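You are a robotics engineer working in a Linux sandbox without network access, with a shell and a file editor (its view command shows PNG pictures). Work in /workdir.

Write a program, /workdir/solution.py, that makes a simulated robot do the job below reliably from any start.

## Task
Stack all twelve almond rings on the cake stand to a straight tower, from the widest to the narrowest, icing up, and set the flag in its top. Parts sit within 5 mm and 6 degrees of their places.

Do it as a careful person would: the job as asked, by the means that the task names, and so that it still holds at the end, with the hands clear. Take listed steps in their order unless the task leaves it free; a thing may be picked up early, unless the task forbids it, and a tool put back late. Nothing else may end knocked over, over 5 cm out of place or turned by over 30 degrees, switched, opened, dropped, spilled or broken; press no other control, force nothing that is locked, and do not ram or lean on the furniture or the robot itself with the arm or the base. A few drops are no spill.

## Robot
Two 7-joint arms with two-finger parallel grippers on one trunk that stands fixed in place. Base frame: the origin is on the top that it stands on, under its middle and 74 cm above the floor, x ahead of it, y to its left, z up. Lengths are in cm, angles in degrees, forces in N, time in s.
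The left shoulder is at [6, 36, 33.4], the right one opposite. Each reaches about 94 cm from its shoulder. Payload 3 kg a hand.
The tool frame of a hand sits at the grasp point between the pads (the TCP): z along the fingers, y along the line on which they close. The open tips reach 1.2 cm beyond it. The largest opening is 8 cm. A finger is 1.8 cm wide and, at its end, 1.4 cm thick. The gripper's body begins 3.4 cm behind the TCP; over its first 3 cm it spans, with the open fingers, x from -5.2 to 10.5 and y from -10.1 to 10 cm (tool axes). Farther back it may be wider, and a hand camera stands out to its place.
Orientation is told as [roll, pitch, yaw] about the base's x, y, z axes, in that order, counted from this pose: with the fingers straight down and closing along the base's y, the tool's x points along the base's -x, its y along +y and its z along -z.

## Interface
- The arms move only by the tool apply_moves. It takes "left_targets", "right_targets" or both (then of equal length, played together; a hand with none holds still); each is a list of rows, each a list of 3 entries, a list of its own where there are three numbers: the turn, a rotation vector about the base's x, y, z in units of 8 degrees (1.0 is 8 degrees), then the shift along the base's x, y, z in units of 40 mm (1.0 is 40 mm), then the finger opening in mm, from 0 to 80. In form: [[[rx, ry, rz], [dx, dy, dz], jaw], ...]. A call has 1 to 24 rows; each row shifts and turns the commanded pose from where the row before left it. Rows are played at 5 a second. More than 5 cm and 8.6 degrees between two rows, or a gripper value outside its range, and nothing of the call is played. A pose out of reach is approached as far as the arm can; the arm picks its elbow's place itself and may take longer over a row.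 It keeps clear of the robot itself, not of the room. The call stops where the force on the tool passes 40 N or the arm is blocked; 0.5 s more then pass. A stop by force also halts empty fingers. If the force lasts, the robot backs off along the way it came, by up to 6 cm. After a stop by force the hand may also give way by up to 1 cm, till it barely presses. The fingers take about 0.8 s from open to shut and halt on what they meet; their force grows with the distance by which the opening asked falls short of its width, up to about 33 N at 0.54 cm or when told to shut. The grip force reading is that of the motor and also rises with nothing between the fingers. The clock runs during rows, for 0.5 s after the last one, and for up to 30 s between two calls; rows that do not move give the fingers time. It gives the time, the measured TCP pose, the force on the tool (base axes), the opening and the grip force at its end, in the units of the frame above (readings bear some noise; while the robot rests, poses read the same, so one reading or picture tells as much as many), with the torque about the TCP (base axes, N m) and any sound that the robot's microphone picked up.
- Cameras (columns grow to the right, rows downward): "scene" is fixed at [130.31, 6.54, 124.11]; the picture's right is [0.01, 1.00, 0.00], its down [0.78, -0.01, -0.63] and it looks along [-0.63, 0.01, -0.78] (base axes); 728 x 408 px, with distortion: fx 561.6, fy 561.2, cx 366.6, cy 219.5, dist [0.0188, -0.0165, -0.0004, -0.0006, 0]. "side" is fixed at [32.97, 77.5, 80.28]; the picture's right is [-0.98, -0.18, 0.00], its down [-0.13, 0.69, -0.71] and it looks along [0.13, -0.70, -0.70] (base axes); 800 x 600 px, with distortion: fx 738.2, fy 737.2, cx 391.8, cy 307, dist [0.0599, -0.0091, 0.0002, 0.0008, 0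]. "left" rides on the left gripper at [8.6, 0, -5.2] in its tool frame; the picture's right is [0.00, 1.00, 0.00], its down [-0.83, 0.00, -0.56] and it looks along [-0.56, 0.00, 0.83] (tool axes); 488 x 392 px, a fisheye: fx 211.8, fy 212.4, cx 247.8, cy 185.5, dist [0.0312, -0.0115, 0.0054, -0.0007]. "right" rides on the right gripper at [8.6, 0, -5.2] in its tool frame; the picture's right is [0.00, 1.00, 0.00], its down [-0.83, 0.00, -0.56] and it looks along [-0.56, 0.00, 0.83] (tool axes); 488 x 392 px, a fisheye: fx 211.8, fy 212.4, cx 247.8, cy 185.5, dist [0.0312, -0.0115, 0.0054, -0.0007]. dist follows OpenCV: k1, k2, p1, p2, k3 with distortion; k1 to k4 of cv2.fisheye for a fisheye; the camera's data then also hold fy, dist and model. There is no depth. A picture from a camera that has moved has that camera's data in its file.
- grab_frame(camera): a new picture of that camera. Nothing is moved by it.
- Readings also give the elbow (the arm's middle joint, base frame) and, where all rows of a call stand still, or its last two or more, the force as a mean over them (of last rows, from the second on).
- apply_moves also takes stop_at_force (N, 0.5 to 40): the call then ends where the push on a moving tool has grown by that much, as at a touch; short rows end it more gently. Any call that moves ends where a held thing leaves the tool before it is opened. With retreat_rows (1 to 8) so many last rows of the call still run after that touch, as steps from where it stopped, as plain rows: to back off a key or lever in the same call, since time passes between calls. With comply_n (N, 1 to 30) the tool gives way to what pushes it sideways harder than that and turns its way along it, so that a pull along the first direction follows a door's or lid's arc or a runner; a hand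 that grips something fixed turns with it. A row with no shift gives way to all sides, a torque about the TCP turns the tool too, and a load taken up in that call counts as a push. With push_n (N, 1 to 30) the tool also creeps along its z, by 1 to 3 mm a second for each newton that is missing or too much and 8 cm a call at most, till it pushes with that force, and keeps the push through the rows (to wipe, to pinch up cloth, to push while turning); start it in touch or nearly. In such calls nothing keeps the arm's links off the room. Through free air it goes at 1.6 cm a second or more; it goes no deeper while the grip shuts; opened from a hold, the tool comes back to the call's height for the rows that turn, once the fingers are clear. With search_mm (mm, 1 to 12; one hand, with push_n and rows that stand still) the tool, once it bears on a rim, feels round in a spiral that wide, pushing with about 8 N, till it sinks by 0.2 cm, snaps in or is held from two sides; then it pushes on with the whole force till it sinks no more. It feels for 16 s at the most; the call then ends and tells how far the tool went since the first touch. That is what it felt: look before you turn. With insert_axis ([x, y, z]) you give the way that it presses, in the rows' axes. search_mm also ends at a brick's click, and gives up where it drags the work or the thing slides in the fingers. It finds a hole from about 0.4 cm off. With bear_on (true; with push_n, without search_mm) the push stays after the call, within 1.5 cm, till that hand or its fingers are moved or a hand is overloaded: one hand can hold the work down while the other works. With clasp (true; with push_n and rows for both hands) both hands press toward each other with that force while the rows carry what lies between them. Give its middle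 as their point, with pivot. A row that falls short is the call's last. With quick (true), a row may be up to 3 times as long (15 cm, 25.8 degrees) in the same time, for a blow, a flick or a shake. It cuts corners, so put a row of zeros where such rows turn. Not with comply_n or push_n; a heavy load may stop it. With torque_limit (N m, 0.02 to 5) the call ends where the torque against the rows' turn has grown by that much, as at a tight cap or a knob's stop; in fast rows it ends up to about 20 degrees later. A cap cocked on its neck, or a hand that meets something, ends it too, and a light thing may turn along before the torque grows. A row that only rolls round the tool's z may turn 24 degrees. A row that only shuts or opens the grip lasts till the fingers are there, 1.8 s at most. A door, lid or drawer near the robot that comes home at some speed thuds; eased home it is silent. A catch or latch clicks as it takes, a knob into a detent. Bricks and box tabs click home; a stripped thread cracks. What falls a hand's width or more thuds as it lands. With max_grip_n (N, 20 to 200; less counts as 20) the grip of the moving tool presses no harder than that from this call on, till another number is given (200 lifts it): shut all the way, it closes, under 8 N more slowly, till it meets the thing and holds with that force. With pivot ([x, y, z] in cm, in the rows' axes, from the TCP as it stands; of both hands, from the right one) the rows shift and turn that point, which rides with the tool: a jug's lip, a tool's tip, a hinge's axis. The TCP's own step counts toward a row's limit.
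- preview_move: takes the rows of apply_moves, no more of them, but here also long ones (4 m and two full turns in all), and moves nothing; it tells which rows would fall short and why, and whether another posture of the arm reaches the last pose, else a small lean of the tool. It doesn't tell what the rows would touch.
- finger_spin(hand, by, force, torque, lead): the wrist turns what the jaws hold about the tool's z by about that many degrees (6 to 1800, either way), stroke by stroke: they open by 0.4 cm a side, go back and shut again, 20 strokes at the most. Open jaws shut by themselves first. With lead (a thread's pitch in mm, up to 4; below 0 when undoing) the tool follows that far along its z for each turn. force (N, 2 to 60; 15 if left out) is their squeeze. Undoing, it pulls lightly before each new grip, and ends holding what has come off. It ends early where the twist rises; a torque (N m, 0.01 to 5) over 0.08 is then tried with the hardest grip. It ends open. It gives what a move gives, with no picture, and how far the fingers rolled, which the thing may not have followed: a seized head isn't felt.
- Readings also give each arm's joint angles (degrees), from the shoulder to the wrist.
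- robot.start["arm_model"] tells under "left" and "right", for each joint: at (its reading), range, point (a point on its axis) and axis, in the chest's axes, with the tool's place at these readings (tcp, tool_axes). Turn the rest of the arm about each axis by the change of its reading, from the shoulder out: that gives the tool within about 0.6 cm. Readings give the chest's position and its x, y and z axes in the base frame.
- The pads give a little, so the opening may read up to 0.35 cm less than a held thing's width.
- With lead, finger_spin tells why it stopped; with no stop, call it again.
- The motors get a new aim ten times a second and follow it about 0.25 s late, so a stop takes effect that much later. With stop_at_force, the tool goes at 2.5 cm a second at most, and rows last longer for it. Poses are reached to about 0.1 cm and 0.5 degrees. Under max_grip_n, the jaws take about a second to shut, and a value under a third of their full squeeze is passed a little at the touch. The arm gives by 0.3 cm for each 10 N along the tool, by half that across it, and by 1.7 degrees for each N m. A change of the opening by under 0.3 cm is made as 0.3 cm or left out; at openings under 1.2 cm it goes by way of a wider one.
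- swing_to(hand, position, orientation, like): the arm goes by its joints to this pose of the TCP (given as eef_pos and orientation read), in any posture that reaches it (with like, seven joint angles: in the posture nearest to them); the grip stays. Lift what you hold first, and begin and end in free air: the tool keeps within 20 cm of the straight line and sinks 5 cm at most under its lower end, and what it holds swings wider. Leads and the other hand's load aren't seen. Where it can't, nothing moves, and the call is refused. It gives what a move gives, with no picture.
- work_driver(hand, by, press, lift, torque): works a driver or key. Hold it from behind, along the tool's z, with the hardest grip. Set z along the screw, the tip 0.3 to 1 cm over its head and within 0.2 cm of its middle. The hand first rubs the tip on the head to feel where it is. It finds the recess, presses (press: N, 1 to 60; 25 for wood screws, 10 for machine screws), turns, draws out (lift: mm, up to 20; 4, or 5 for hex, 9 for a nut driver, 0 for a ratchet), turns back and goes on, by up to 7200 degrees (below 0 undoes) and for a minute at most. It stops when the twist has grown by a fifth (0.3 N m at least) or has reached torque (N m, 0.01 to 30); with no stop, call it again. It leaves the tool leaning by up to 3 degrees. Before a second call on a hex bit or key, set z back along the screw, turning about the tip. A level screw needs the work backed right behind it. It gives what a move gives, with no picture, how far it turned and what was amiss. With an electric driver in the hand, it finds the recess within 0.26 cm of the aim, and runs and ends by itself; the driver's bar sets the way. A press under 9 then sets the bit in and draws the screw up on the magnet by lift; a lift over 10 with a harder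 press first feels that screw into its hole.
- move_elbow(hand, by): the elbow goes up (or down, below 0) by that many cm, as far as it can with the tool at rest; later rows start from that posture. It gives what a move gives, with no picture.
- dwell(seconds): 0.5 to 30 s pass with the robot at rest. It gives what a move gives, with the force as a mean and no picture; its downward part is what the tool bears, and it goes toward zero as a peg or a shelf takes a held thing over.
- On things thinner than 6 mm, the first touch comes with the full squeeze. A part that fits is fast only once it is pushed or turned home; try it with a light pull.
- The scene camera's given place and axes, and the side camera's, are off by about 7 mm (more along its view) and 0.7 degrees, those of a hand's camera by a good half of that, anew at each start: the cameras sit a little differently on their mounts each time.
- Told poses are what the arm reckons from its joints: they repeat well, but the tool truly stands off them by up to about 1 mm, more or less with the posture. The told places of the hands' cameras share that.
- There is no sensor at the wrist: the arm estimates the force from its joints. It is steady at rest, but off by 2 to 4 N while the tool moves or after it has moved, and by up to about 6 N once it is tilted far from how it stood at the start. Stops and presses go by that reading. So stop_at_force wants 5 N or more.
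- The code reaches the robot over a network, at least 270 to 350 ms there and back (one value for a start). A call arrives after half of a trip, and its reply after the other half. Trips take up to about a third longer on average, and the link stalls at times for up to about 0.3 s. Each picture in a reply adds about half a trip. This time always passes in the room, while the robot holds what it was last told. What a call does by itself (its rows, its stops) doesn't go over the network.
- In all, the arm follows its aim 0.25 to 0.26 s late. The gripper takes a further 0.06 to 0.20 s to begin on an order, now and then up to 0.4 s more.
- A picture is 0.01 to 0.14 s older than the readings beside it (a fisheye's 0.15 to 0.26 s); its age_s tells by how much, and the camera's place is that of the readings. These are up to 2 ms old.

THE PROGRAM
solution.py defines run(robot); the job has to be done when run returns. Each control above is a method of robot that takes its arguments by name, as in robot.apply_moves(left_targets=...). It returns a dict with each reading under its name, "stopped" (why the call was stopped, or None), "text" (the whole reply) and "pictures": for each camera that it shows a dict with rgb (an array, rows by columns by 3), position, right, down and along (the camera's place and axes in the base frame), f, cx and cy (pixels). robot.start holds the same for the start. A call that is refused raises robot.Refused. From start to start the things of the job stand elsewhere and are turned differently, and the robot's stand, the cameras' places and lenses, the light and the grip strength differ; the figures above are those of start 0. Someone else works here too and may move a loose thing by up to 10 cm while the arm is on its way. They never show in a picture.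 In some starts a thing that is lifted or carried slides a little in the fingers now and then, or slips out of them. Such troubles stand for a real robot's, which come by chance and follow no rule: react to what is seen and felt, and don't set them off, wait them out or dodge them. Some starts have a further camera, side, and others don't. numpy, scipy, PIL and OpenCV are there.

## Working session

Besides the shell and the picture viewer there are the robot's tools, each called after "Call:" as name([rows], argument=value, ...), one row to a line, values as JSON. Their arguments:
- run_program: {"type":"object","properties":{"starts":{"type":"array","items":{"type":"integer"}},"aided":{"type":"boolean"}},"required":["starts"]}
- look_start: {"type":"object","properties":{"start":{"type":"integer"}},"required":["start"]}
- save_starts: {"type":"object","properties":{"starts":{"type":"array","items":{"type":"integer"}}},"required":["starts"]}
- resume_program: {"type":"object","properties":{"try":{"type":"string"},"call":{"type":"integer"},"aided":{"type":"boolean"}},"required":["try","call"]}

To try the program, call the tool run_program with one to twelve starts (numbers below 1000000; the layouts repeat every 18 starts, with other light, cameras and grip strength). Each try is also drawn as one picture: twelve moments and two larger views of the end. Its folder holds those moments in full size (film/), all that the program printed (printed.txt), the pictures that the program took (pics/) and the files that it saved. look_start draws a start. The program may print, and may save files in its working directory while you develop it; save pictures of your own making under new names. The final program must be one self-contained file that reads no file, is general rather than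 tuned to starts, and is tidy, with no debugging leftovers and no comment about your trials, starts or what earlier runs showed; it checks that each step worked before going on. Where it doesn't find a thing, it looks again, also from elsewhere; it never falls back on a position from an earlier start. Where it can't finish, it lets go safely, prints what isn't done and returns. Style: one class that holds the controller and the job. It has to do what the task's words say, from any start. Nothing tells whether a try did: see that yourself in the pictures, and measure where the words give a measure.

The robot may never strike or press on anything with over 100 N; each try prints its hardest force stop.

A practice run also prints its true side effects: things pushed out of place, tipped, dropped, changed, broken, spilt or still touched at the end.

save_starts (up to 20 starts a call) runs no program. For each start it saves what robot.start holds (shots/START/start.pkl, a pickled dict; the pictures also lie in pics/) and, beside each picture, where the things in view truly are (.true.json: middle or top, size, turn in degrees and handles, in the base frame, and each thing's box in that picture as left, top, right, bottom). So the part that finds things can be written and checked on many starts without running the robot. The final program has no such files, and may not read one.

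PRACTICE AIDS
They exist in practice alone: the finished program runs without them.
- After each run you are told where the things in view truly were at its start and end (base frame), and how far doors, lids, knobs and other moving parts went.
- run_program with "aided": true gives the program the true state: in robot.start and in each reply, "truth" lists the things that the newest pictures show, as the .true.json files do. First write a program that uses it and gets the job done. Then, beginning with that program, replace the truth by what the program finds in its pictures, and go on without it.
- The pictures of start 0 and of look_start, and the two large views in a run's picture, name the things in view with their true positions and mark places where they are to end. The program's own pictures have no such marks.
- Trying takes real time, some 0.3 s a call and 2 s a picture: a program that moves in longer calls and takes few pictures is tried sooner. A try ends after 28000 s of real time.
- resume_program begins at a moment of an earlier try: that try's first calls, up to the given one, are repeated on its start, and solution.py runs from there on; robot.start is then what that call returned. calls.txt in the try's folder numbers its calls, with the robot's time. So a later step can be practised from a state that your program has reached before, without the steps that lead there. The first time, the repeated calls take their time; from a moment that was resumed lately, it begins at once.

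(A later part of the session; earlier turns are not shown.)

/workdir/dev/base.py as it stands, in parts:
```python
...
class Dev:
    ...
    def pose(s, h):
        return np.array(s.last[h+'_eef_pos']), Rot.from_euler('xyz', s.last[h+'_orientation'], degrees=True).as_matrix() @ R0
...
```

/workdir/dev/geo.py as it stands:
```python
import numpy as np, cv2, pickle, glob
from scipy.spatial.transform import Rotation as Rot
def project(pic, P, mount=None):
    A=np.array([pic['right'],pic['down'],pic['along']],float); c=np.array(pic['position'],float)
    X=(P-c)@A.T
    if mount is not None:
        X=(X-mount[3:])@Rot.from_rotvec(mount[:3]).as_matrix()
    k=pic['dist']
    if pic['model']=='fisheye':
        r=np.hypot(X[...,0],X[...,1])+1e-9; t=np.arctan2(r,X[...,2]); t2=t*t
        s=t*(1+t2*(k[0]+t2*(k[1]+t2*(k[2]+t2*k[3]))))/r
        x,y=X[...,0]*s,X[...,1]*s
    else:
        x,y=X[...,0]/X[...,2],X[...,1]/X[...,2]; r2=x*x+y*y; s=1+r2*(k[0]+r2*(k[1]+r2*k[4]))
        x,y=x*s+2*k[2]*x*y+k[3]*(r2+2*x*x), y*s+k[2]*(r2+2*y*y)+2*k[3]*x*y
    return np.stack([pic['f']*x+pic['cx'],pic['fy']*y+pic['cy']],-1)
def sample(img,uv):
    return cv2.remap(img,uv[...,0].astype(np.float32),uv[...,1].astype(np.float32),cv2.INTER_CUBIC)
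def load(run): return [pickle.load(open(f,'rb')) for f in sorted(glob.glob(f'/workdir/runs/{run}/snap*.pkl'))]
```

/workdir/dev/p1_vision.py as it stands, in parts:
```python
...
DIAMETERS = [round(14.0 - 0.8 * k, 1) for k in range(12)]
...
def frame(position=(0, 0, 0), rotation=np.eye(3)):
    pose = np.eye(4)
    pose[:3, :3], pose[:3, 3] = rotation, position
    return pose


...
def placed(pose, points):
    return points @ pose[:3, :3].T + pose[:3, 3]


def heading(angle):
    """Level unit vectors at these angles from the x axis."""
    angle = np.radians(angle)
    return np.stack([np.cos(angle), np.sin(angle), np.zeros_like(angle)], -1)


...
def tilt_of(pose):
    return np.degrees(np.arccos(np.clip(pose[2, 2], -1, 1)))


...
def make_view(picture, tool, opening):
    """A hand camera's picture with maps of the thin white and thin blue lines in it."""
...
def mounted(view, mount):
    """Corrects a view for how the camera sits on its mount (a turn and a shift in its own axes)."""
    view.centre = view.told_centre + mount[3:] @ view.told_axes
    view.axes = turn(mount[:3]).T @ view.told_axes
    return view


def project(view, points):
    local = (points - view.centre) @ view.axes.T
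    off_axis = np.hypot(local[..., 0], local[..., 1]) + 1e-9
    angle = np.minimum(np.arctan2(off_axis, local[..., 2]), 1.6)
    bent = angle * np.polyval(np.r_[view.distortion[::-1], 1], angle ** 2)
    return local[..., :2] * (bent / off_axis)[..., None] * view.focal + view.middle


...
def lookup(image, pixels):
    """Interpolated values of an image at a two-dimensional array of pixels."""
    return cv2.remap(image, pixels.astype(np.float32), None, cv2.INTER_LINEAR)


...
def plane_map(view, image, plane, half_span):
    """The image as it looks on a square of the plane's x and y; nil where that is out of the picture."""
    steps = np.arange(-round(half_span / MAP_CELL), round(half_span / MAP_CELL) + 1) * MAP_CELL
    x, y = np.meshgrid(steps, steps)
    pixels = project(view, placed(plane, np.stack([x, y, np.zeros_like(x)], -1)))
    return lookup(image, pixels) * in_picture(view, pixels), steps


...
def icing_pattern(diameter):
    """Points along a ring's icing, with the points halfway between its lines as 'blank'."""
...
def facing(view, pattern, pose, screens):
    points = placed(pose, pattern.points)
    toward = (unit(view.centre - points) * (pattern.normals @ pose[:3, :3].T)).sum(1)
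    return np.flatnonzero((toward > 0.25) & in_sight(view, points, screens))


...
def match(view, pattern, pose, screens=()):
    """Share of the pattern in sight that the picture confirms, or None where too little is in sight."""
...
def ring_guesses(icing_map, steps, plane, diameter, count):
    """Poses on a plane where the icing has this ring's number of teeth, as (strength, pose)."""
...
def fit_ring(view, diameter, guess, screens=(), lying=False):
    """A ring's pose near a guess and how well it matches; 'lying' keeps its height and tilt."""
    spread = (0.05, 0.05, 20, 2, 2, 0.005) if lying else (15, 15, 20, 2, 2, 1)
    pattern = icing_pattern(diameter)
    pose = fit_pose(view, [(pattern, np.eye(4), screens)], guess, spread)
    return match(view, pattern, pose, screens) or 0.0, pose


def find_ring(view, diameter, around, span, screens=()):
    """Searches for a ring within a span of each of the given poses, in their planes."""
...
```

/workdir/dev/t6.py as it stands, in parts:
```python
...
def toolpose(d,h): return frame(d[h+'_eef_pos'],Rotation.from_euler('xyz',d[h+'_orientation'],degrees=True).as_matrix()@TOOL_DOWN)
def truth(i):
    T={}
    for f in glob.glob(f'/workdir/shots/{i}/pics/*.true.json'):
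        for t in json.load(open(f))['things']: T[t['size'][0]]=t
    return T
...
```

View /workdir/start0/pics/000_scene.png

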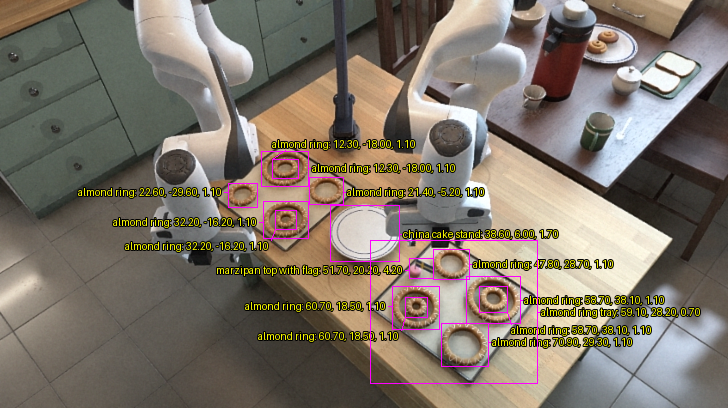

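View /workdir/start0/pics/000_side.png

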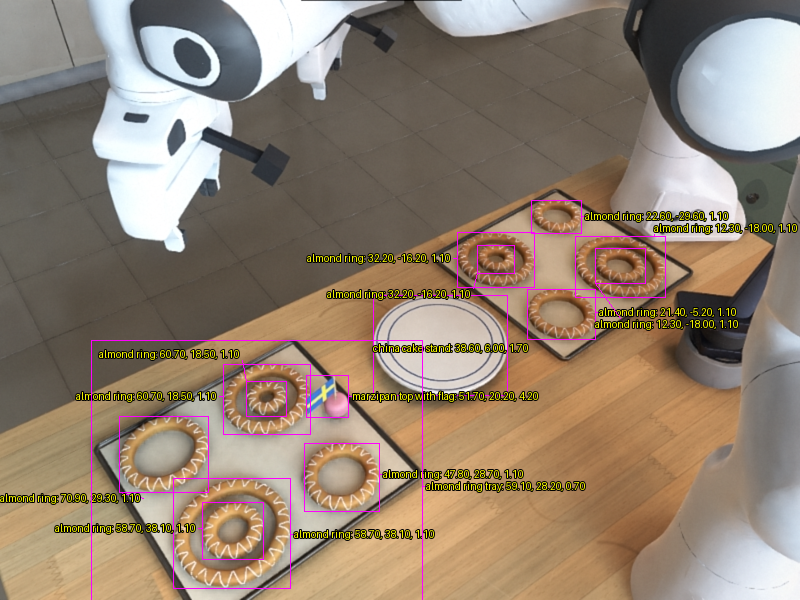

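```bash
cd /workdir; ls runs/005_start0 runs/005_start0/pics | head -60; cat runs/005_start0/printed.txt | head -70; cat shots/0/pics/*scene*.true.json | head -c 2500
```

```text
runs/005_start0:
calls.txt
film
film.png
pics
printed.txt
snap000.pkl
snap001.pkl
snap002.pkl
snap003.pkl
snap004.pkl
snap005.pkl
snap006.pkl
snap007.pkl
snap008.pkl
snap009.pkl
snap010.pkl
snap011.pkl
snap012.pkl
snap013.pkl
snap014.pkl
snap015.pkl
snap016.pkl
snap017.pkl
snap018.pkl
snap019.pkl
snap020.pkl
snap021.pkl
snap022.pkl
snap023.pkl
snap024.pkl
snap025.pkl
snap026.pkl
snap027.pkl
snap028.pkl
snap029.pkl
snap030.pkl
snap031.pkl
snap032.pkl
snap033.pkl
snap034.pkl
snap035.pkl
snap036.pkl
snap037.pkl
snap038.pkl
snap039.pkl
snap040.pkl
snap041.pkl
snap042.pkl
snap043.pkl
snap044.pkl
snap045.pkl
snap046.pkl
snap047.pkl
snap048.pkl
snap049.pkl
snap050.pkl
snap051.pkl
snap052.pkl
snap053.pkl
== ring 14.0
go l [ 18.4 -18.    1.8] -90 -> [18.48, -18.03, 1.79] [0.0, 0.0, -90.0] w 1.72 0.0 F [0.2, 0.4, 0.4] q [46, 39, 28, 122, -39, 28, 14] None 
[12.3, -18.0, 1.1]
go l [ 18.4 -18.    1.8] -90 -> [18.47, -18.03, 1.8] [0.0, 0.0, -90.0] w 1.58 9.4 F [0.1, 0.4, 0.6] q [46, 39, 28, 122, -39, 28, 14] None 
go l [ 18.4 -18.    5. ] -90 -> [18.53, -17.96, 5.01] [0.0, 0.0, -89.9] w 1.58 10.0 F [0.0, 0.7, -1.1] q [43, 35, 31, 123, -36, 31, 11] None 
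[12.3, -17.9, 4.2] 0
[38.7, 6.0, 5.0] 1
go l [44.8   6.    4.85] -90 -> [44.84, 5.98, 4.88] [0.0, 0.0, -90.0] w 1.58 10.0 F [1.1, 0.8, -0.5] q [8, 26, 26, 136, -31, 22, -30] None 
[38.7, 6.0, 4.1] 0 [3.4, 4.7]
== ring 13.2
go l [60.58 32.65  1.8 ] 20 -> [60.69, 32.59, 1.84] [0.0, 0.0, 20.0] w 1.78 0.1 F [-0.8, 0.1, -0.3] q [-4, 34, 6, 125, -9, 22, 30] None 
[58.7, 38.1, 1.1]
go l [60.58 32.65  1.8 ] 20 -> [60.69, 32.59, 1.84] [0.0, 0.1, 20.0] w 1.57 9.7 F [-0.7, -0.1, -0.3] q [-4, 34, 6, 125, -9, 22, 30] None 
go l [60.58 32.65  5.  ] 20 -> [60.66, 32.63, 5.0] [-0.1, 0.0, 20.0] w 1.57 9.8 F [0.8, 0.9, -2.2] q [-4, 29, 7, 126, -8, 25, 29] None 
[58.7, 38.1, 4.2] 0
[38.7, 6.0, 6.3] 1
go l [40.58  0.55  6.15] 20 -> [40.68, 0.57, 6.21] [0.0, 0.1, 20.0] w 1.56 9.1 F [0.7, 0.6, 0.8] q [27, 23, 16, 137, -17, 22, 78] None 
[38.8, 6.0, 5.4] 0 [4.7, 6.0]
== ring 12.4
go l [ 26.7 -16.2   1.8] -90 -> [26.77, -16.26, 1.82] [-0.1, -0.1, -89.8] w 1.76 0.1 F [1.0, 0.0, 0.0] q [35, 41, 30, 120, -41, 30, 6] None 
[32.2, -16.2, 1.1]
go l [ 26.7 -16.2   1.8] -90 -> [26.77, -16.25, 1.82] [-0.1, -0.1, -89.8] w 1.58 9.5 F [0.7, 0.2, 0.3] q [35, 41, 30, 120, -41, 30, 6] None 
go l [ 26.7 -16.2   5. ] -90 -> [26.82, -16.28, 5.06] [-0.2, -0.1, -89.8] w 1.58 9.6 F [0.1, 0.9, -0.9] q [32, 37, 34, 121, -38, 33, 4] None 
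[32.2, -16.2, 4.3] 0
[38.7, 6.0, 7.7] 0
go l [33.2   6.    7.45] -90 -> [33.3, 5.93, 7.44] [0.2, 0.1, -89.9] w 1.58 9.2 F [0.2, 0.7, -0.6] q [3, 14, 38, 153, -30, 18, -20] None 
[38.7, 6.0, 6.7] 0 [6.0, 7.3]
== ring 11.6
go l [65.3  20.21  1.8 ] -70 -> [65.43, 20.18, 1.85] [-0.1, -0.1, -70.2] w 1.79 0.0 F [0.6, 0.4, 0.0] q [-9, 44, 24, 109, -30, 33, -36] None 
[60.8, 18.5, 1.1]
go l [65.3  20.21  1.8 ] -70 -> [65.43, 20.19, 1.86] [-0.1, -0.1, -70.2] w 1.66 16.1 F [0.8, 0.4, 0.0] q [-9, 44, 24, 109, -30, 33, -36] None 
go l [65.3  20.21  5.  ] -70 -> [65.37, 20.14, 5.03] [0.0, -0.1, -70.2] w 1.66 16.1 F [0.3, 0.0, -1.8] q [-11, 40, 26, 110, -29, 36, -37] None 
[60.7, 18.5, 4.2] 0
[38.7, 6.0, 8.9] 0
go l [43.3   7.71  8.75] -70 -> [43.41, 7.66, 8.8] [0.0, -0.1, -70.2] w 1.66 15.8 F [0.6, 0.6, -1.0] q [-1, 18, 34, 142, -25, 25, -15] None 
[38.8, 6.0, 8.0] 0 [7.3, 8.6]
== ring 10.8
go l [66.2 29.3  1.8] -90 -> [66.36, 29.24, 1.86] [-0.1, 0.2, -90.0] w 2.35 0.1 F [0.9, 0.2, 0.3] q [-18, 44, 24, 111, -32, 33, -63] None 
[70.9, 29.3, 1.1]
go l [66.2 29.3  1.8] -90 -> [66.36, 29.24, 1.87] [-0.1, 0.2, -90.0] w 1.66 13.2 F [0.8, 0.2, 0.3] q [-18, 44, 24, 111, -32, 33, -63] None 
go l [66.2 29.3  5. ] -90 -> [66.3, 29.22, 4.99] [-0.1, 0.2, -89.9] w 1.66 12.9 F [0.4, 0.8, -1.4] q [-20, 40, 26, 112, -30, 35, -64] None 
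[70.9, 29.2, 4.2] 0
[38.7, 6.0, 10.2] 0
go l [34.    6.   10.05] -90 -> [34.13, 5.92, 10.07] [-0.1, 0.2, -90.0] w 1.66 12.6 F [1.0, 0.9, -0.7] q [-6, 10, 49, 153, -20, 22, -29] None 
[38.7, 6.0, 9.3] 0 [8.6, 9.9]
== ring 10.0
go l [19.2  -8.84  1.8 ] -30 -> [19.32, -8.9, 1.8] [0.0, -0.1, -30.0] w 2.45 0.2 F [1.6, 0.4, 0.5] q [35, 32, 31, 137, -49, 21, 79] None 
[21.4, -5.2, 1.1]
go l [19.2  -8.84  1.8 ] -30 -> [19.32, -8.9, 1.81] [0.0, -0.1, -30.0] w 1.63 15.1 F [1.7, 0.4, 0.6] q [35, 32, 31, 137, -49, 21, 79] None 
go l [19.2  -8.84  5.  ] -30 -> [19.34, -8.86, 5.05] [0.0, -0.1, -30.0] w 1.63 15.9 F [0.5, 1.3, -2.3] q [31, 27, 36, 140, -43, 24, 74] None 
[21.4, -5.3, 4.2] 0
[38.7, 6.0, 11.6] 0
go l [36.5   2.36 11.35] -30 -> [36.62, 2.33, 11.38] [0.0, -0.1, -30.0] w 1.63 15.1 F [0.9, -0.6, -1.0] q [-3, 14, 47, 146, -22, 27, 34] None 
[38.7, 5.9, 10.6] 0 [9.9, 11.2]
== ring 9.2
go l [51.5 28.7  1.8] -90 -> [51.56, 28.67, 1.85] [0.0, -0.1, -90.0] w 2.42 0.0 F [-0.4, -0.4, 0.1] q [-18, 28, 20, 140, -36, 16, -55] None 
[47.8, 28.7, 1.1]
go l [51.5 28.7  1.8] -90 -> [51.55, 28.68, 1.84] [0.0, -0.1, -90.0] w 1.67 15.8 F [-0.1, -0.5, 0.6] q [-18, 28, 20, 140, -36, 16, -55] None 
go l [51.5 28.7  5. ] -90 -> [51.54, 28.71, 4.95] [0.0, -0.1, -90.0] w 1.67 16.1 F [0.5, 1.0, -0.6] q [-22, 23, 26, 142, -31, 19, -59] None 
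[47.8, 28.8, 4.2] 0
[38.7, 6.1, 12.9] 0
go l [42.4   6.   12.65] -90 -> [42.49, 5.99, 12.68] [0.0, -0.1, -90.0] w 1.67 15.9 F [-0.4, 0.0, 0.5] q [-11, 14, 48, 142, -21, 30, -36] None 
[38.8, 6.0, 11.9] 0 [11.2, 12.5]
== ring 8.4
go l [ 23.66 -26.41   1.8 ] -20 -> [23.71, -26.39, 1.86] [0.1, 0.1, -19.8] w 2.38 0.0 F [1.2, 0.4, 0.2] q [48, 50, 28, 100, -34, 39, 75] None 
[22.6, -29.6, 1.1]
go l [ 23.66 -26.41   1.8 ] -20 -> [23.71, -26.38, 1.86] [0.0, 0.1, -19.8] w 1.68 15.8 F [1.1, 0.4, 0.2] q [48, 50, 28, 100, -34, 39, 75] None 
go l [ 23.66 -26.41   5.  ] -20 -> [23.75, -26.36, 5.0] [0.1, 0.1, -19.8] w 1.68 16.5 F [0.0, 0.7, -0.1] q [47, 46, 29, 102, -32, 41, 74] None 
[22.6, -29.5, 4.2] 0
[38.7, 6.1, 14.2] 0
{"time_s": 0.0, "things": [{"name": "china cake stand", "centre": [38.6, 6.0, 1.7], "size": [19.0, 19.0, 3.4], "yaw": 133.0, "tilt": 0, "foot_top_z": [0.0, 3.4], "box": [330, 205, 399, 261]}, {"name": "almond ring", "centre": [12.3, -18.0, 1.1], "size": [14.0, 14.0, 1.3], "yaw": 49.0, "tilt": 0, "foot_top_z": [0.4, 1.7], "box": [261, 151, 308, 186]}, {"name": "almond ring", "centre": [58.7, 38.1, 1.1], "size": [13.2, 13.2, 1.3], "yaw": 86.0, "tilt": 0, "foot_top_z": [0.4, 1.7], "box": [466, 276, 520, 323]}, {"name": "almond ring", "centre": [32.2, -16.2, 1.1], "size": [12.4, 12.4, 1.3], "yaw": 123.0, "tilt": 0, "foot_top_z": [0.4, 1.7], "box": [263, 201, 308, 238]}, {"name": "almond ring", "centre": [60.7, 18.5, 1.1], "size": [11.6, 11.6, 1.3], "yaw": 160.0, "tilt": 0, "foot_top_z": [0.4, 1.7], "box": [392, 286, 439, 329]}, {"name": "almond ring", "centre": [70.9, 29.3, 1.1], "size": [10.8, 10.8, 1.3], "yaw": -163.0, "tilt": 0, "foot_top_z": [0.4, 1.7], "box": [441, 323, 488, 366]}, {"name": "almond ring", "centre": [21.4, -5.2, 1.1], "size": [10.0, 10.0, 1.3], "yaw":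 -126.0, "tilt": 0, "foot_top_z": [0.4, 1.7], "box": [309, 177, 343, 204]}, {"name": "almond ring", "centre": [47.8, 28.7, 1.1], "size": [9.2, 9.2, 1.3], "yaw": -89.0, "tilt": 0, "foot_top_z": [0.4, 1.7], "box": [433, 249, 469, 279]}, {"name": "almond ring", "centre": [22.6, -29.6, 1.1], "size": [8.4, 8.4, 1.3], "yaw": -52.0, "tilt": 0, "foot_top_z": [0.4, 1.7], "box": [228, 183, 257, 207]}, {"name": "almond ring", "centre": [12.3, -18.0, 1.1], "size": [7.6, 7.6, 1.3], "yaw": -15.0, "tilt": 0, "foot_top_z": [0.4, 1.7], "box": [272, 159, 298, 178]}, {"name": "almond ring", "centre": [58.7, 38.1, 1.1], "size": [6.8, 6.8, 1.3], "yaw": 22.0, "tilt": 0, "foot_top_z": [0.4, 1.7], "box": [479, 286, 507, 312]}, {"name": "almond ring", "centre": [32.2, -16.2, 1.1], "size": [6.0, 6.0, 1.3], "yaw": 59.0, "tilt": 0, "foot_top_z": [0.4, 1.7], "box": [275, 210, 296, 229]}, {"name": "almond ring", "centre": [60.7, 18.5, 1.1], "size": [5.2, 5.2, 1.3], "yaw": 96.0, "tilt": 0, "foot_top_z": [0.4, 1.7], "box": [405, 297, 427, 317]}, {"name": "marzipan top with flag", "centre": [51.7, 20.2, 4.2], "size": [6.5, 3.2, 7.6], "yaw": 59.0, "tilt": 0, "foot_top_z": [0.4, 8.0], "box": [409, 258, 433, 278]}, {"name": "almond ring tray", "centre": [59.1, 28.2, 0.7], "size": [31.0, 30.0, 1.3], "yaw": 49.0, "tilt": 0, "foot_top_z": [0.0, 1.3], "box": [370, 240, 537, 383]}]}
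```

```bash
cd /workdir; python3 - <<'E'
import pickle, numpy as np, cv2
ims=[]
for n in (5,6,8,9,40,43,58,63,66,68,69,71):
    d=pickle.load(open(f'runs/005_start0/snap{n:03d}.pkl','rb')); im=d['pic']['rgb'].copy()
    cv2.putText(im,f"{n} {d['tag']}",(5,15),0,.5,(255,255,0),1); ims.append(im)
M=np.vstack([np.hstack(ims[i:i+4]) for i in (0,4,8)])
cv2.imwrite('my/m1.png',M[...,::-1])
E
```

```text
(no output)
```

View /workdir/my/m1.png

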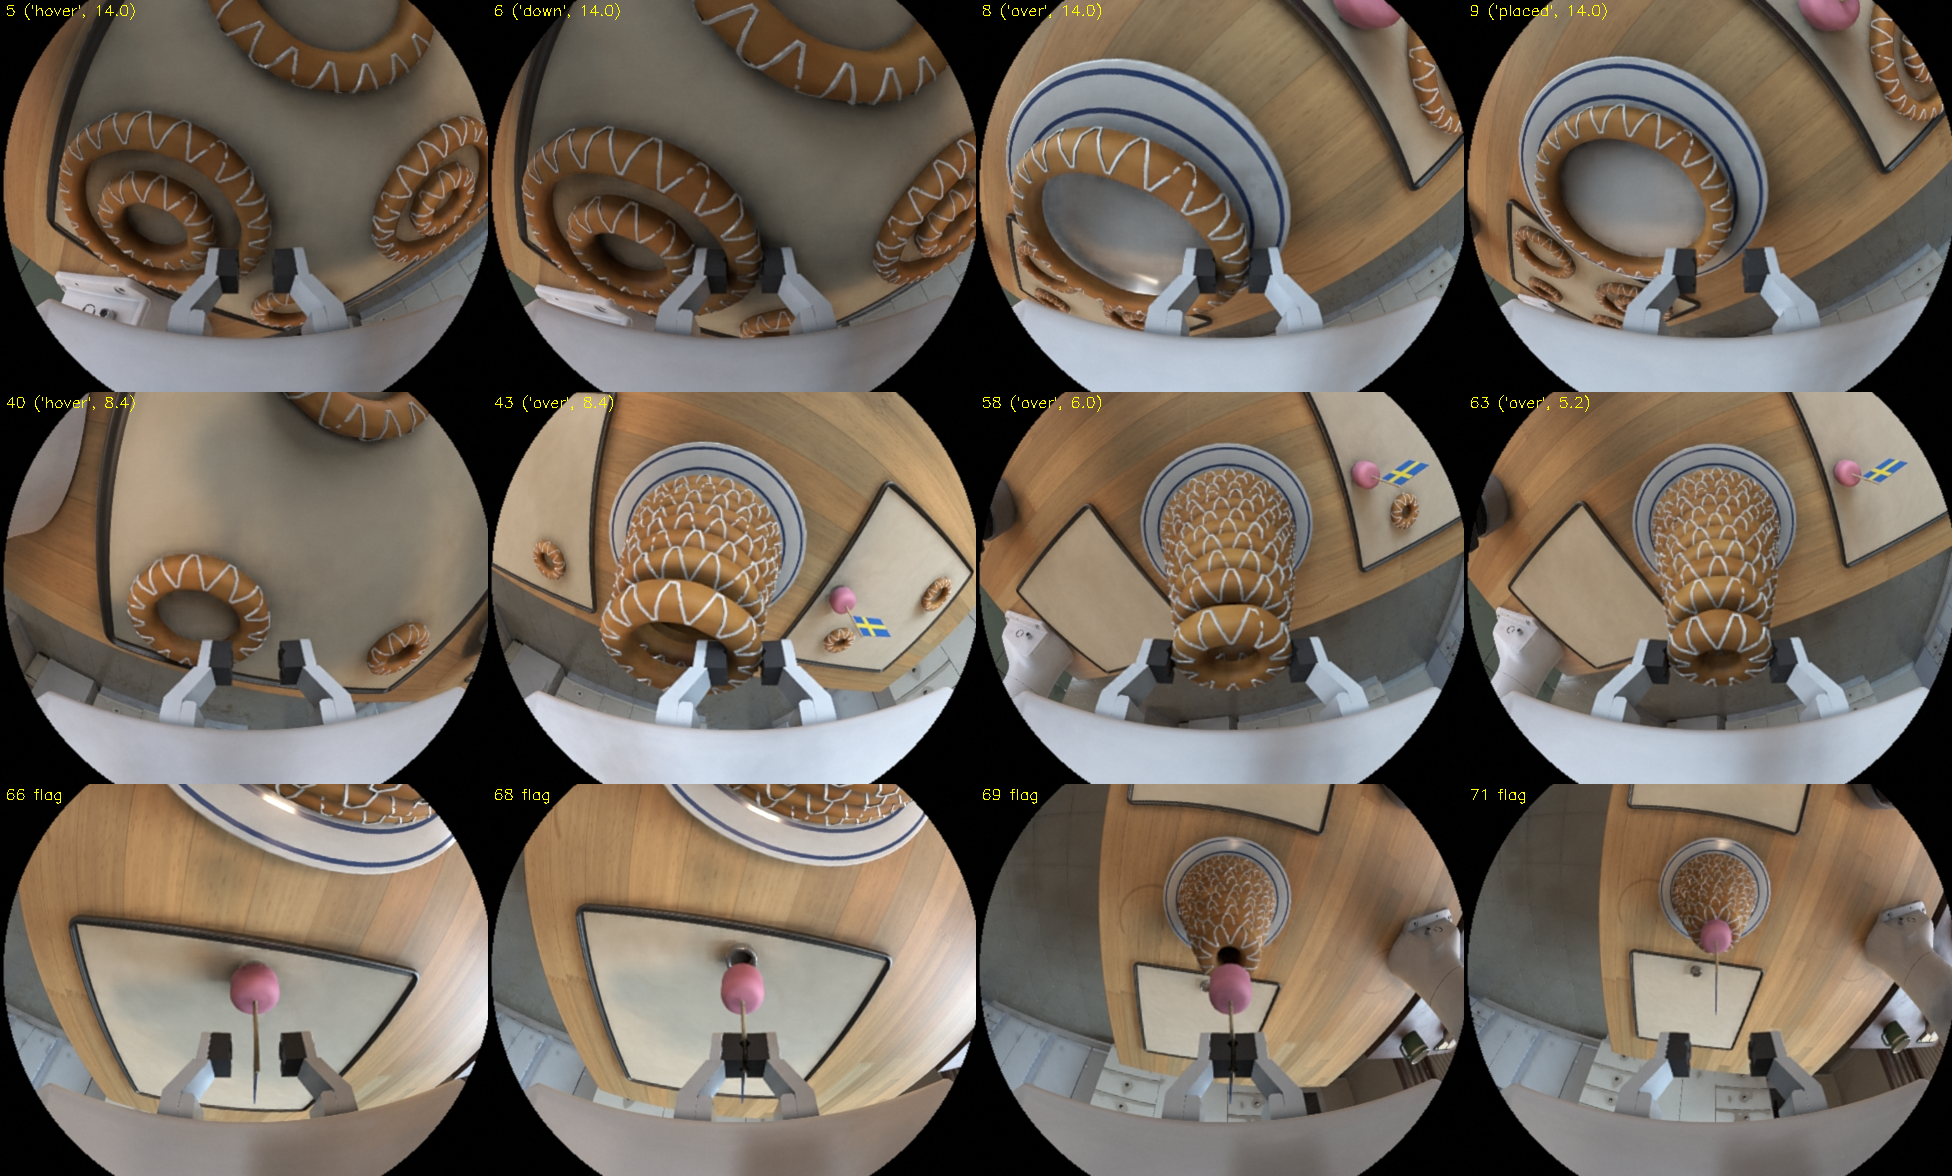

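```bash
cd /workdir/dev; cat > t7.py <<'E'
from p1_vision import *
from t6 import toolpose, truth
from geo import load
import time
S=load('005_start0')
M=np.array([-0.08,-0.24,0.11,-0.341,-0.052,-0.378])
def mk(s): return mounted(make_view(s['pic'],toolpose(s['read'],'left'),s['read']['left_width']),M)
def tr(s): return {round(t['size'][0],1):t for t in s['truth']}
for k,D in enumerate(DIAMETERS):
    for j in range(5):
        s=S[5+5*k+j]; v=mk(s); T=tr(s)
        c=np.array(T[D]['centre'],float)
        if j<2: c[2]=1.05
        if j==4: c[2]=3.4+0.65+1.3*k
        t0=time.time()
        q,p=find_ring(v,D,[frame(c)],2)
        print(D,s['tag'][0].ljust(6),'q %.2f'%q,'err',np.round(p[:3,3]-c,2),'tilt %.1f'%tilt_of(p),T[D]['tilt'],'%.2fs'%(time.time()-t0))
E
python3 t7.py; python3 - <<'E'
import sys; sys.path.insert(0,'/workdir/dev')
from t6 import *
for i in range(18):
    T=truth(i); f=T[6.5]
    print(i,'st',T[19.0]['centre'][:2],'flag',np.round(f['centre']-1.65*heading(f['yaw']),1)[:2],f['yaw'],' '.join('%s:%s'%(D,T[D]['centre'][:2]) for D in DIAMETERS[:8]))
d=pickle.load(open('/workdir/shots/0/start.pkl','rb'))
print([j['range'] for j in d['arm_model']['left']['joints']] if 'joints' in d['arm_model']['left'] else d['arm_model']['left'])
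print(d.keys())
E
```

```text
14.0 hover  q 0.97 err [-0.1   0.01  0.  ] tilt 0.2 0 0.03s
14.0 down   q 0.93 err [-0.08  0.05  0.02] tilt 0.3 0 0.04s
14.0 lift   q 0.88 err [-0.1  -0.03  0.07] tilt 0.3 0 0.04s
14.0 over   q 0.93 err [-0.12  0.08  0.  ] tilt 0.6 1 0.04s
14.0 placed q 0.93 err [-0.15 -0.05 -0.04] tilt 0.3 0 0.04s
13.2 hover  q 0.88 err [-0.16  0.02  0.01] tilt 0.2 0 0.04s
13.2 down   q 0.84 err [-0.14  0.01  0.04] tilt 0.3 0 0.03s
13.2 lift   q 0.86 err [-0.14 -0.02  0.  ] tilt 0.2 0 0.03s
13.2 over   q 0.92 err [-0.14 -0.02  0.01] tilt 0.6 1 0.03s
13.2 placed q 0.96 err [-0.13  0.04  0.01] tilt 0.2 0 0.04s
12.4 hover  q 1.00 err [-0.14  0.    0.03] tilt 0.4 0 0.03s
12.4 down   q 0.97 err [-0.12 -0.03  0.01] tilt 0.4 0 0.03s
12.4 lift   q 0.97 err [-0.16 -0.01  0.01] tilt 0.5 0 0.03s
12.4 over   q 0.99 err [-0.14  0.    0.01] tilt 0.5 0 0.03s
12.4 placed q 0.99 err [-0.17 -0.02  0.04] tilt 0.3 0 0.03s
11.6 hover  q 0.96 err [-0.09  0.04  0.  ] tilt 0.3 0 0.03s
11.6 down   q 0.98 err [-0.14  0.07  0.02] tilt 0.2 0 0.03s
11.6 lift   q 0.99 err [-0.1   0.01  0.05] tilt 0.4 0 0.03s
11.6 over   q 0.98 err [-0.07  0.01  0.05] tilt 0.4 0 0.03s
11.6 placed q 0.97 err [-0.14  0.01 -0.01] tilt 0.4 0 0.03s
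10.8 hover  q 0.93 err [-0.1  -0.04 -0.02] tilt 0.4 0 0.03s
10.8 down   q 0.99 err [-0.11  0.    0.04] tilt 0.4 0 0.03s
10.8 lift   q 0.96 err [-0.14  0.05 -0.02] tilt 0.4 0 0.03s
10.8 over   q 1.00 err [-0.15  0.01  0.01] tilt 0.5 0 0.03s
10.8 placed q 0.99 err [-0.15 -0.01  0.01] tilt 0.4 0 0.03s
10.0 hover  q 0.96 err [-0.14  0.03  0.01] tilt 0.4 0 0.03s
10.0 down   q 0.97 err [-0.17  0.    0.03] tilt 0.5 0 0.03s
10.0 lift   q 0.99 err [-0.09  0.02  0.07] tilt 0.5 0 0.03s
10.0 over   q 0.99 err [-0.11 -0.02  0.  ] tilt 0.5 0 0.03s
10.0 placed q 0.99 err [-0.11 -0.01  0.01] tilt 0.6 0 0.03s
9.2 hover  q 0.95 err [-0.07  0.06  0.04] tilt 0.4 0 0.03s
9.2 down   q 0.96 err [-0.02  0.02 -0.  ] tilt 0.5 0 0.03s
9.2 lift   q 0.99 err [-0.09 -0.04 -0.  ] tilt 0.5 0 0.03s
9.2 over   q 0.95 err [-0.06 -0.03 -0.04] tilt 0.3 0 0.03s
9.2 placed q 0.99 err [-0.17  0.02 -0.01] tilt 0.4 0 0.03s
8.4 hover  q 0.99 err [-0.11 -0.04 -0.02] tilt 0.4 0 0.03s
8.4 down   q 0.97 err [-0.17  0.01  0.03] tilt 0.6 0 0.03s
8.4 lift   q 0.98 err [-0.11  0.02 -0.01] tilt 0.6 0 0.03s
8.4 over   q 0.98 err [-0.09 -0.03 -0.03] tilt 0.6 0 0.03s
8.4 placed q 1.00 err [-0.09  0.05  0.02] tilt 0.5 0 0.03s
7.6 hover  q 1.00 err [-0.08  0.07  0.04] tilt 0.9 0 0.02s
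7.6 down   q 0.98 err [-0.09  0.05  0.03] tilt 0.5 0 0.02s
7.6 lift   q 0.97 err [-0.12  0.04  0.  ] tilt 0.6 0 0.02s
7.6 over   q 0.98 err [-0.15  0.04  0.01] tilt 0.5 0 0.03s
7.6 placed q 0.97 err [-0.16 -0.01 -0.  ] tilt 0.5 0 0.03s
6.8 hover  q 0.97 err [-0.11 -0.01 -0.03] tilt 0.7 0 0.03s
6.8 down   q 0.95 err [-0.15  0.03  0.04] tilt 0.8 0 0.02s
6.8 lift   q 0.98 err [-0.19  0.03 -0.02] tilt 0.8 0 0.02s
6.8 over   q 0.99 err [-0.13 -0.    0.08] tilt 0.9 0 0.02s
6.8 placed q 1.00 err [-0.13 -0.03  0.03] tilt 0.5 0 0.02s
6.0 hover  q 0.95 err [-0.1  -0.08 -0.04] tilt 0.6 0 0.02s
6.0 down   q 0.98 err [-0.13 -0.01  0.  ] tilt 0.6 0 0.02s
6.0 lift   q 0.98 err [-0.13  0.05 -0.03] tilt 0.6 0 0.02s
6.0 over   q 0.99 err [-0.15  0.01 -0.07] tilt 0.7 0 0.02s
6.0 placed q 0.95 err [-0.13  0.   -0.  ] tilt 0.7 0 0.02s
5.2 hover  q 0.96 err [-0.12  0.05  0.03] tilt 1.0 0 0.02s
5.2 down   q 0.97 err [-0.15  0.12  0.04] tilt 1.2 0 0.02s
5.2 lift   q 0.99 err [-0.16  0.09  0.1 ] tilt 1.0 0 0.02s
5.2 over   q 0.98 err [-0.16  0.04  0.05] tilt 1.2 0 0.02s
5.2 placed q 0.98 err [-0.19  0.03  0.01] tilt 0.8 0 0.02s
0 st [38.6, 6.0] flag [50.9 18.8] 59.0 14.0:[12.3, -18.0] 13.2:[58.7, 38.1] 12.4:[32.2, -16.2] 11.6:[60.7, 18.5] 10.8:[70.9, 29.3] 10.0:[21.4, -5.2] 9.2:[47.8, 28.7] 8.4:[22.6, -29.6]
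1 st [37.1, 6.7] flag [49.4 15.5] 52.0 14.0:[9.5, -14.3] 13.2:[59.5, 33.7] 12.4:[29.4, -13.6] 11.6:[59.2, 14.1] 10.8:[70.6, 23.5] 10.0:[19.2, -2.0] 9.2:[47.6, 25.8] 8.4:[19.1, -26.5]
2 st [37.8, 6.5] flag [51.7 16.8] 52.0 14.0:[10.4, -18.1] 13.2:[61.8, 35.0] 12.4:[30.2, -15.4] 11.6:[61.4, 15.4] 10.8:[72.9, 24.8] 10.0:[18.9, -4.9] 9.2:[49.9, 27.0] 8.4:[21.3, -29.2]
3 st [37.1, 6.7] flag [49.4 18.5] 48.0 14.0:[9.3, -14.8] 13.2:[60.9, 35.9] 12.4:[29.2, -13.4] 11.6:[59.1, 16.3] 10.8:[71.1, 24.9] 10.0:[18.6, -2.2] 9.2:[48.4, 28.8] 8.4:[19.4, -24.9]
4 st [37.9, 6.4] flag [50.6 18.2] 54.0 14.0:[8.6, -15.4] 13.2:[60.0, 36.8] 12.4:[28.5, -13.9] 11.6:[60.4, 17.1] 10.8:[71.5, 27.0] 10.0:[17.8, -2.7] 9.2:[48.4, 28.3] 8.4:[18.8, -29.2]
5 st [36.3, 5.8] flag [50.6 17.9] 60.0 14.0:[10.1, -17.7] 13.2:[57.9, 37.3] 12.4:[30.0, -16.9] 11.6:[60.4, 17.8] 10.8:[70.3, 28.9] 10.0:[19.7, -5.4] 9.2:[47.3, 27.7] 8.4:[19.8, -29.9]
6 st [37.1, 6.7] flag [51.2 17.4] 63.0 14.0:[8.8, -15.1] 13.2:[57.5, 37.3] 12.4:[28.8, -13.9] 11.6:[61.1, 17.9] 10.8:[70.4, 29.4] 10.0:[17.0, -2.4] 9.2:[47.4, 27.1] 8.4:[18.8, -27.0]
7 st [38.4, 6.0] flag [52.2 15.5] 63.0 14.0:[9.2, -13.2] 13.2:[58.7, 35.4] 12.4:[29.1, -12.9] 11.6:[62.0, 16.0] 10.8:[71.5, 27.3] 10.0:[19.2, -1.1] 9.2:[48.5, 25.3] 8.4:[18.2, -28.1]
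8 st [37.1, 6.7] flag [50.4 18.1] 42.0 14.0:[9.1, -16.1] 13.2:[63.4, 34.4] 12.4:[28.9, -13.7] 11.6:[59.8, 15.1] 10.8:[72.6, 22.5] 10.0:[17.8, -3.0] 9.2:[50.3, 28.5] 8.4:[19.3, -24.2]
9 st [38.9, 6.6] flag [53.  17.2] 63.0 14.0:[11.1, -17.5] 13.2:[59.3, 37.1] 12.4:[30.9, -15.8] 11.6:[62.8, 17.7] 10.8:[72.1, 29.2] 10.0:[20.1, -4.7] 9.2:[49.2, 26.9] 8.4:[23.2, -29.5]
10 st [37.1, 6.7] flag [52.7 14.9] 65.0 14.0:[9.5, -16.1] 13.2:[58.3, 35.0] 12.4:[29.3, -14.0] 11.6:[62.6, 15.8] 10.8:[71.5, 27.7] 10.0:[18.3, -3.1] 9.2:[48.6, 24.5] 8.4:[18.5, -29.1]
11 st [38.3, 5.6] flag [51.1 19.1] 47.0 14.0:[9.6, -17.3] 13.2:[62.6, 36.4] 12.4:[29.5, -15.4] 11.6:[60.6, 16.8] 10.8:[72.8, 25.2] 10.0:[18.6, -4.5] 9.2:[50.1, 29.4] 8.4:[21.5, -28.1]
12 st [36.0, -12.7] flag [28.8  3.6] 148.0 14.0:[60.3, -39.9] 13.2:[9.6, 11.9] 12.4:[61.6, -20.0] 11.6:[29.2, 13.4] 10.8:[18.7, 23.9] 10.0:[49.0, -29.0] 9.2:[18.8, 0.8] 8.4:[72.1, -29.9]
13 st [36.2, 11.7] flag [50.1 19.1] 57.0 14.0:[7.5, -15.7] 13.2:[58.5, 38.2] 12.4:[27.3, -13.5] 11.6:[59.9, 18.5] 10.8:[70.4, 29.0] 10.0:[16.2, -2.7] 9.2:[46.1, 28.1] 8.4:[18.0, -27.1]
14 st [37.1, 6.7] flag [53.2 14.1] 65.0 14.0:[8.7, -14.2] 13.2:[58.9, 34.2] 12.4:[28.6, -15.8] 11.6:[63.0, 15.0] 10.8:[72.0, 26.8] 10.0:[19.8, -3.1] 9.2:[49.1, 23.7] 8.4:[16.9, -27.4]
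15 st [38.2, 7.4] flag [49.9 18. ] 55.0 14.0:[10.7, -17.4] 13.2:[58.8, 36.9] 12.4:[30.5, -15.0] 11.6:[59.7, 17.2] 10.8:[70.5, 27.4] 10.0:[19.3, -4.3] 9.2:[47.4, 28.2] 8.4:[21.3, -28.7]
16 st [39.6, 8.4] flag [54.8 15.3] 61.0 14.0:[8.9, -16.5] 13.2:[61.9, 34.9] 12.4:[28.7, -13.5] 11.6:[64.7, 15.4] 10.8:[74.5, 26.5] 10.0:[17.2, -3.2] 9.2:[51.4, 25.1] 8.4:[19.9, -27.5]
17 st [37.1, 6.7] flag [48.9 18.4] 47.0 14.0:[10.2, -16.3] 13.2:[60.5, 35.7] 12.4:[30.1, -16.0] 11.6:[58.5, 16.1] 10.8:[70.6, 24.6] 10.0:[20.2, -4.2] 9.2:[47.9, 28.7] 8.4:[20.7, -28.6]
{'at': [10.3, 9.27, 5.23, 105.86, -0.93, 64.93, 15.87], 'range': [[-164.0, 164.0], [-99.0, 99.0], [-164.0, 164.0], [6.0, 174.0], [-164.0, 164.0], [-33.0, 179.0], [-209.0, 119.0]], 'point': [[6.0, 36.0, 0.0], [6.0, 36.0, 0.0], [11.01, 35.09, 31.19], [18.85, 32.9, 29.87], [55.71, 22.57, 21.06], [55.71, 22.57, 21.06], [64.17, 20.17, 10.36]], 'axis': [[0.0, 0.0, -1.0], [0.1788, 0.9839, 0.0], [-0.1584, 0.0288, -0.987], [0.2666, 0.9637, -0.0147], [-0.8712, 0.2475, 0.4239], [0.2732, 0.9619, 0.0], [0.0003, 0.0, 1.0]], 'slides': [False, False, False, False, False, False, False], 'tcp': [64.16, 20.17, 0.36], 'tool_axes': [[-1.0, -0.0002, 0.0003], [-0.0002, 1.0, 0.0], [-0.0003, 0.0, -1.0]]}
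dict_keys(['stopped', 'text', 'clock', 'left_eef_pos', 'left_orientation', 'left_force', 'left_ft_torque', 'left_width', 'left_finger_force', 'left_joint angles', 'left_elbow', 'right_eef_pos', 'right_orientation', 'right_force', 'right_ft_torque', 'right_width', 'right_finger_force', 'right_joint angles', 'right_elbow', 'chest position', 'chest axes', 'pictures', 'arm_model'])
```

```bash
cd /workdir/dev; cat > t8.py <<'E'
from p1_vision import *
from t6 import toolpose, truth
from geo import load
import pickle
def scores(view, pattern, pose, screens=()):
    index = facing(view, pattern, pose, screens)
    counts = np.bincount(pattern.group[index], minlength=pattern.group.max() + 1)
    shown = counts >= 4
    if shown.sum() < max(4, 0.25 * len(counts)): return None
    pixels = project(view, placed(pose, np.stack([pattern.points[index], pattern.blank[index]])))
    line, blank = lookup(getattr(view, pattern.image), pixels)
    m=match(view,pattern,pose)
    d=np.bincount(pattern.group[index], line-blank, len(counts))[shown]/counts[shown]
    s=np.bincount(pattern.group[index], line+blank, len(counts))[shown]/counts[shown]
    a=d.mean()/np.sqrt((d**2).mean()+0.02**2)
    b=np.mean(d/(s+0.03))
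    c=np.mean(d/(s+0.05)>0.15)
    e=(line-blank).mean()/np.sqrt(((line-blank)**2).mean()+0.02**2)
    return [m,a,b,c,e,d.mean(),shown.mean(),np.linalg.norm(view.centre-pose[:3,3])]
V=[]
for i in range(18):
    d=pickle.load(open(f'/workdir/shots/{i}/start.pkl','rb')); T=truth(i)
    for h in ('left','right'): V.append((make_view(d['pictures'][h],toolpose(d,h),8),T))
T=truth(0)
for s in load('003_start0')[:34]+load('005_start0')[:5]:
    V.append((make_view(s['pic'],toolpose(s['read'],'left'),s['read']['left_width']),T))
R=[];W=[]
for v,T in V:
    plane=frame((*v.tool[:2,3],1.7)); m,st=plane_map(v,v.icing,plane,36)
    for D in DIAMETERS:
        for sz,p in ring_guesses(m,st,plane,D,3):
            _,p=fit_ring(v,D,p); sc=scores(v,icing_pattern(D),p)
            if sc is None: continue
            e=np.linalg.norm(p[:3,3]-T[D]['centre'])
            (R if e<1.5 else W).append([D,e,p[2,3],tilt_of(p)]+sc)
pickle.dump((np.array(R),np.array(W)),open('/workdir/my/rw.pkl','wb'))
E
time python3 t8.py; python3 - <<'E'
import pickle,numpy as np
np.set_printoptions(precision=2,suppress=True,linewidth=160)
R,W=pickle.load(open('/workdir/my/rw.pkl','rb')); print(len(R),len(W))
for k,n in enumerate('m a b c e d'.split()):
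    print(n,'right pct',np.percentile(R[:,4+k],[1,5,10,25,50]),'wrong',np.percentile(W[:,4+k],[50,90,99,99.7,100]), 'right above max wrong',(R[:,4+k]>W[:,4+k].max()).mean(),(R[:,4+k]>np.percentile(W[:,4+k],99)).mean())
print(W[np.argsort(-W[:,5])[:25]]); print(R[np.argsort(R[:,5])[:25]])
E
```

```text
307 2387
m right pct [0.24 0.41 0.52 0.68 0.82] wrong [0.4  0.62 0.82 0.95 1.  ] right above max wrong 0.0 0.501628664495114
a right pct [0.6  0.8  0.85 0.91 0.95] wrong [0.65 0.81 0.96 0.98 0.99] right above max wrong 0.05211726384364821 0.48534201954397393
b right pct [0.12 0.22 0.31 0.42 0.6 ] wrong [0.26 0.47 0.65 0.83 0.89] right above max wrong 0.02280130293159609 0.42671009771986973
c right pct [0.36 0.65 0.81 0.95 1.  ] wrong [0.56 0.8  1.   1.   1.  ] right above max wrong 0.0 0.0
e right pct [0.36 0.64 0.71 0.79 0.87] wrong [0.51 0.7  0.86 0.92 0.97] right above max wrong 0.003257328990228013 0.504885993485342
d right pct [0.04 0.08 0.09 0.13 0.18] wrong [0.07 0.16 0.23 0.26 0.34] right above max wrong 0.09771986970684039 0.3713355048859935
[[ 5.2  45.63  1.68  5.22  1.    0.99  0.89  1.    0.97  0.32  0.44 16.9 ]
 [13.2  57.27  0.77  7.17  0.92  0.99  0.59  1.    0.92  0.14  0.27 42.2 ]
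 [11.6  45.69  0.92  4.37  0.93  0.99  0.79  1.    0.91  0.26  0.6  26.89]
 [14.   19.4   1.19  5.34  0.9   0.99  0.57  1.    0.9   0.14  0.25 41.92]
 [ 5.2  46.14  2.29  7.2   0.98  0.98  0.8   1.    0.94  0.23  0.56 22.17]
 [11.6  43.37  1.49  6.81  0.88  0.98  0.63  1.    0.92  0.15  0.45 34.67]
 [11.6  45.81  1.4   1.31  0.97  0.98  0.85  1.    0.92  0.26  0.5  23.12]
 [11.6  44.1   1.41  7.07  0.83  0.98  0.57  1.    0.87  0.13  0.3  41.2 ]
 [10.8  58.32  0.39 12.66  0.8   0.98  0.56  1.    0.83  0.12  0.33 42.01]
 [ 9.2  43.82  1.71  1.89  0.96  0.97  0.83  1.    0.93  0.24  0.56 22.68]
 [13.2  60.49  0.48  2.22  0.89  0.97  0.77  1.    0.9   0.26  0.55 27.69]
 [10.   17.43  1.22 17.4   0.79  0.97  0.53  1.    0.8   0.12  0.35 41.01]
 [13.2  59.53  1.17  3.45  0.9   0.97  0.65  1.    0.92  0.15  0.41 35.28]
 [11.6  45.39  1.16  1.23  0.99  0.97  0.85  1.    0.94  0.34  0.5  17.48]
 [ 9.2   1.62  2.61  5.19  0.74  0.97  0.64  1.    0.82  0.12  1.   37.93]
 [ 9.2   1.53  2.51  2.82  0.78  0.97  0.67  1.    0.85  0.12  1.   35.92]
 [11.6  44.89  1.36  8.    0.7   0.97  0.48  1.    0.83  0.09  0.4  40.59]
 [10.8  14.67 -0.51  5.94  0.96  0.96  0.85  1.    0.92  0.34  0.39 25.41]
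 [13.2  60.1   0.38  0.65  0.99  0.96  0.86  1.    0.94  0.34  0.45 18.5 ]
 [10.8   1.77  2.53  0.6   0.62  0.96  0.46  1.    0.76  0.13  1.   42.08]
 [13.2  60.39  0.2   2.18  0.95  0.96  0.86  1.    0.92  0.25  0.5  24.53]
 [ 9.2  41.59  1.3   1.66  0.95  0.96  0.77  1.    0.92  0.22  0.62 25.48]
 [11.6  43.82  1.07  8.84  0.73  0.96  0.52  1.    0.86  0.1   0.45 39.04]
 [ 7.6   1.59  1.86  0.68  0.82  0.96  0.46  1.    0.89  0.16  1.   34.68]
 [10.   46.94 -0.14  7.74  0.95  0.95  0.81  1.    0.91  0.32  0.41 24.82]]
[[13.2   1.47  0.82  6.62  0.24  0.11  0.11  0.36  0.21  0.01  1.   27.6 ]
 [13.2   0.53  1.48  3.62  0.24  0.47  0.06  0.36  0.3   0.04  1.   44.31]
 [12.4   1.36  1.35  6.44  0.32  0.56  0.18  0.48  0.33  0.05  1.   22.66]
 [13.2   1.38  1.9   9.38  0.26  0.6   0.13  0.36  0.36  0.03  1.   42.05]
 [12.4   1.41  1.57  1.52  0.42  0.64  0.29  0.71  0.46  0.08  1.   22.8 ]
 [ 8.4   0.86  1.93  8.73  0.36  0.64  0.21  0.64  0.56  0.04  1.   43.48]
 [13.2   0.54  1.3   3.44  0.25  0.65  0.12  0.23  0.48  0.05  1.   38.89]
 [ 6.8   0.97  1.67  4.73  0.23  0.71  0.1   0.33  0.56  0.05  1.   52.03]
 [14.    1.26  0.99  1.04  0.32  0.71  0.18  0.45  0.69  0.06  0.92 46.94]
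 [ 9.2   0.8   1.14  2.62  0.51  0.71  0.31  0.77  0.61  0.09  0.81 35.16]
 [10.8   1.15  0.6   1.44  0.44  0.71  0.36  0.72  0.49  0.11  1.   19.79]
 [10.8   0.83  1.36  2.7   0.32  0.75  0.18  0.67  0.59  0.05  1.   55.5 ]
 [ 5.2   0.24  1.31  3.61  0.2   0.76  0.12  0.33  0.64  0.08  1.   49.66]
 [ 6.8   1.21  1.43  1.26  0.35  0.76  0.15  0.42  0.71  0.1   1.   41.53]
 [13.2   1.04  1.25  1.05  0.47  0.77  0.21  0.55  0.66  0.06  0.91 42.24]
 [13.2   0.86  0.7   0.09  0.43  0.79  0.22  0.8   0.7   0.08  0.45 45.64]
 [ 6.8   0.81  1.29  2.41  0.36  0.8   0.21  0.58  0.66  0.07  1.   44.7 ]
 [ 5.2   0.9   1.54  4.31  0.34  0.8   0.15  0.56  0.69  0.08  1.   46.3 ]
 [ 9.2   0.42  1.25  4.26  0.57  0.81  0.42  0.64  0.74  0.11  0.69 31.16]
 [11.6   1.16  1.86  0.2   0.47  0.81  0.35  0.85  0.64  0.07  1.   45.91]
 [ 5.2   0.52  0.93  7.42  0.52  0.81  0.24  0.67  0.71  0.1   1.   41.13]
 [13.2   0.44  1.11  1.15  0.6   0.82  0.29  0.77  0.74  0.11  1.   42.42]
 [13.2   0.72  1.48  2.08  0.27  0.82  0.18  0.5   0.63  0.06  1.   52.27]
 [11.6   0.13  1.    0.16  0.68  0.83  0.54  0.8   0.74  0.17  1.   28.25]
 [11.6   0.49  0.83  0.46  0.71  0.83  0.55  0.8   0.78  0.2   1.   27.8 ]]
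real	1m14.273s
user	1m13.302s
sys	0m1.165s
```

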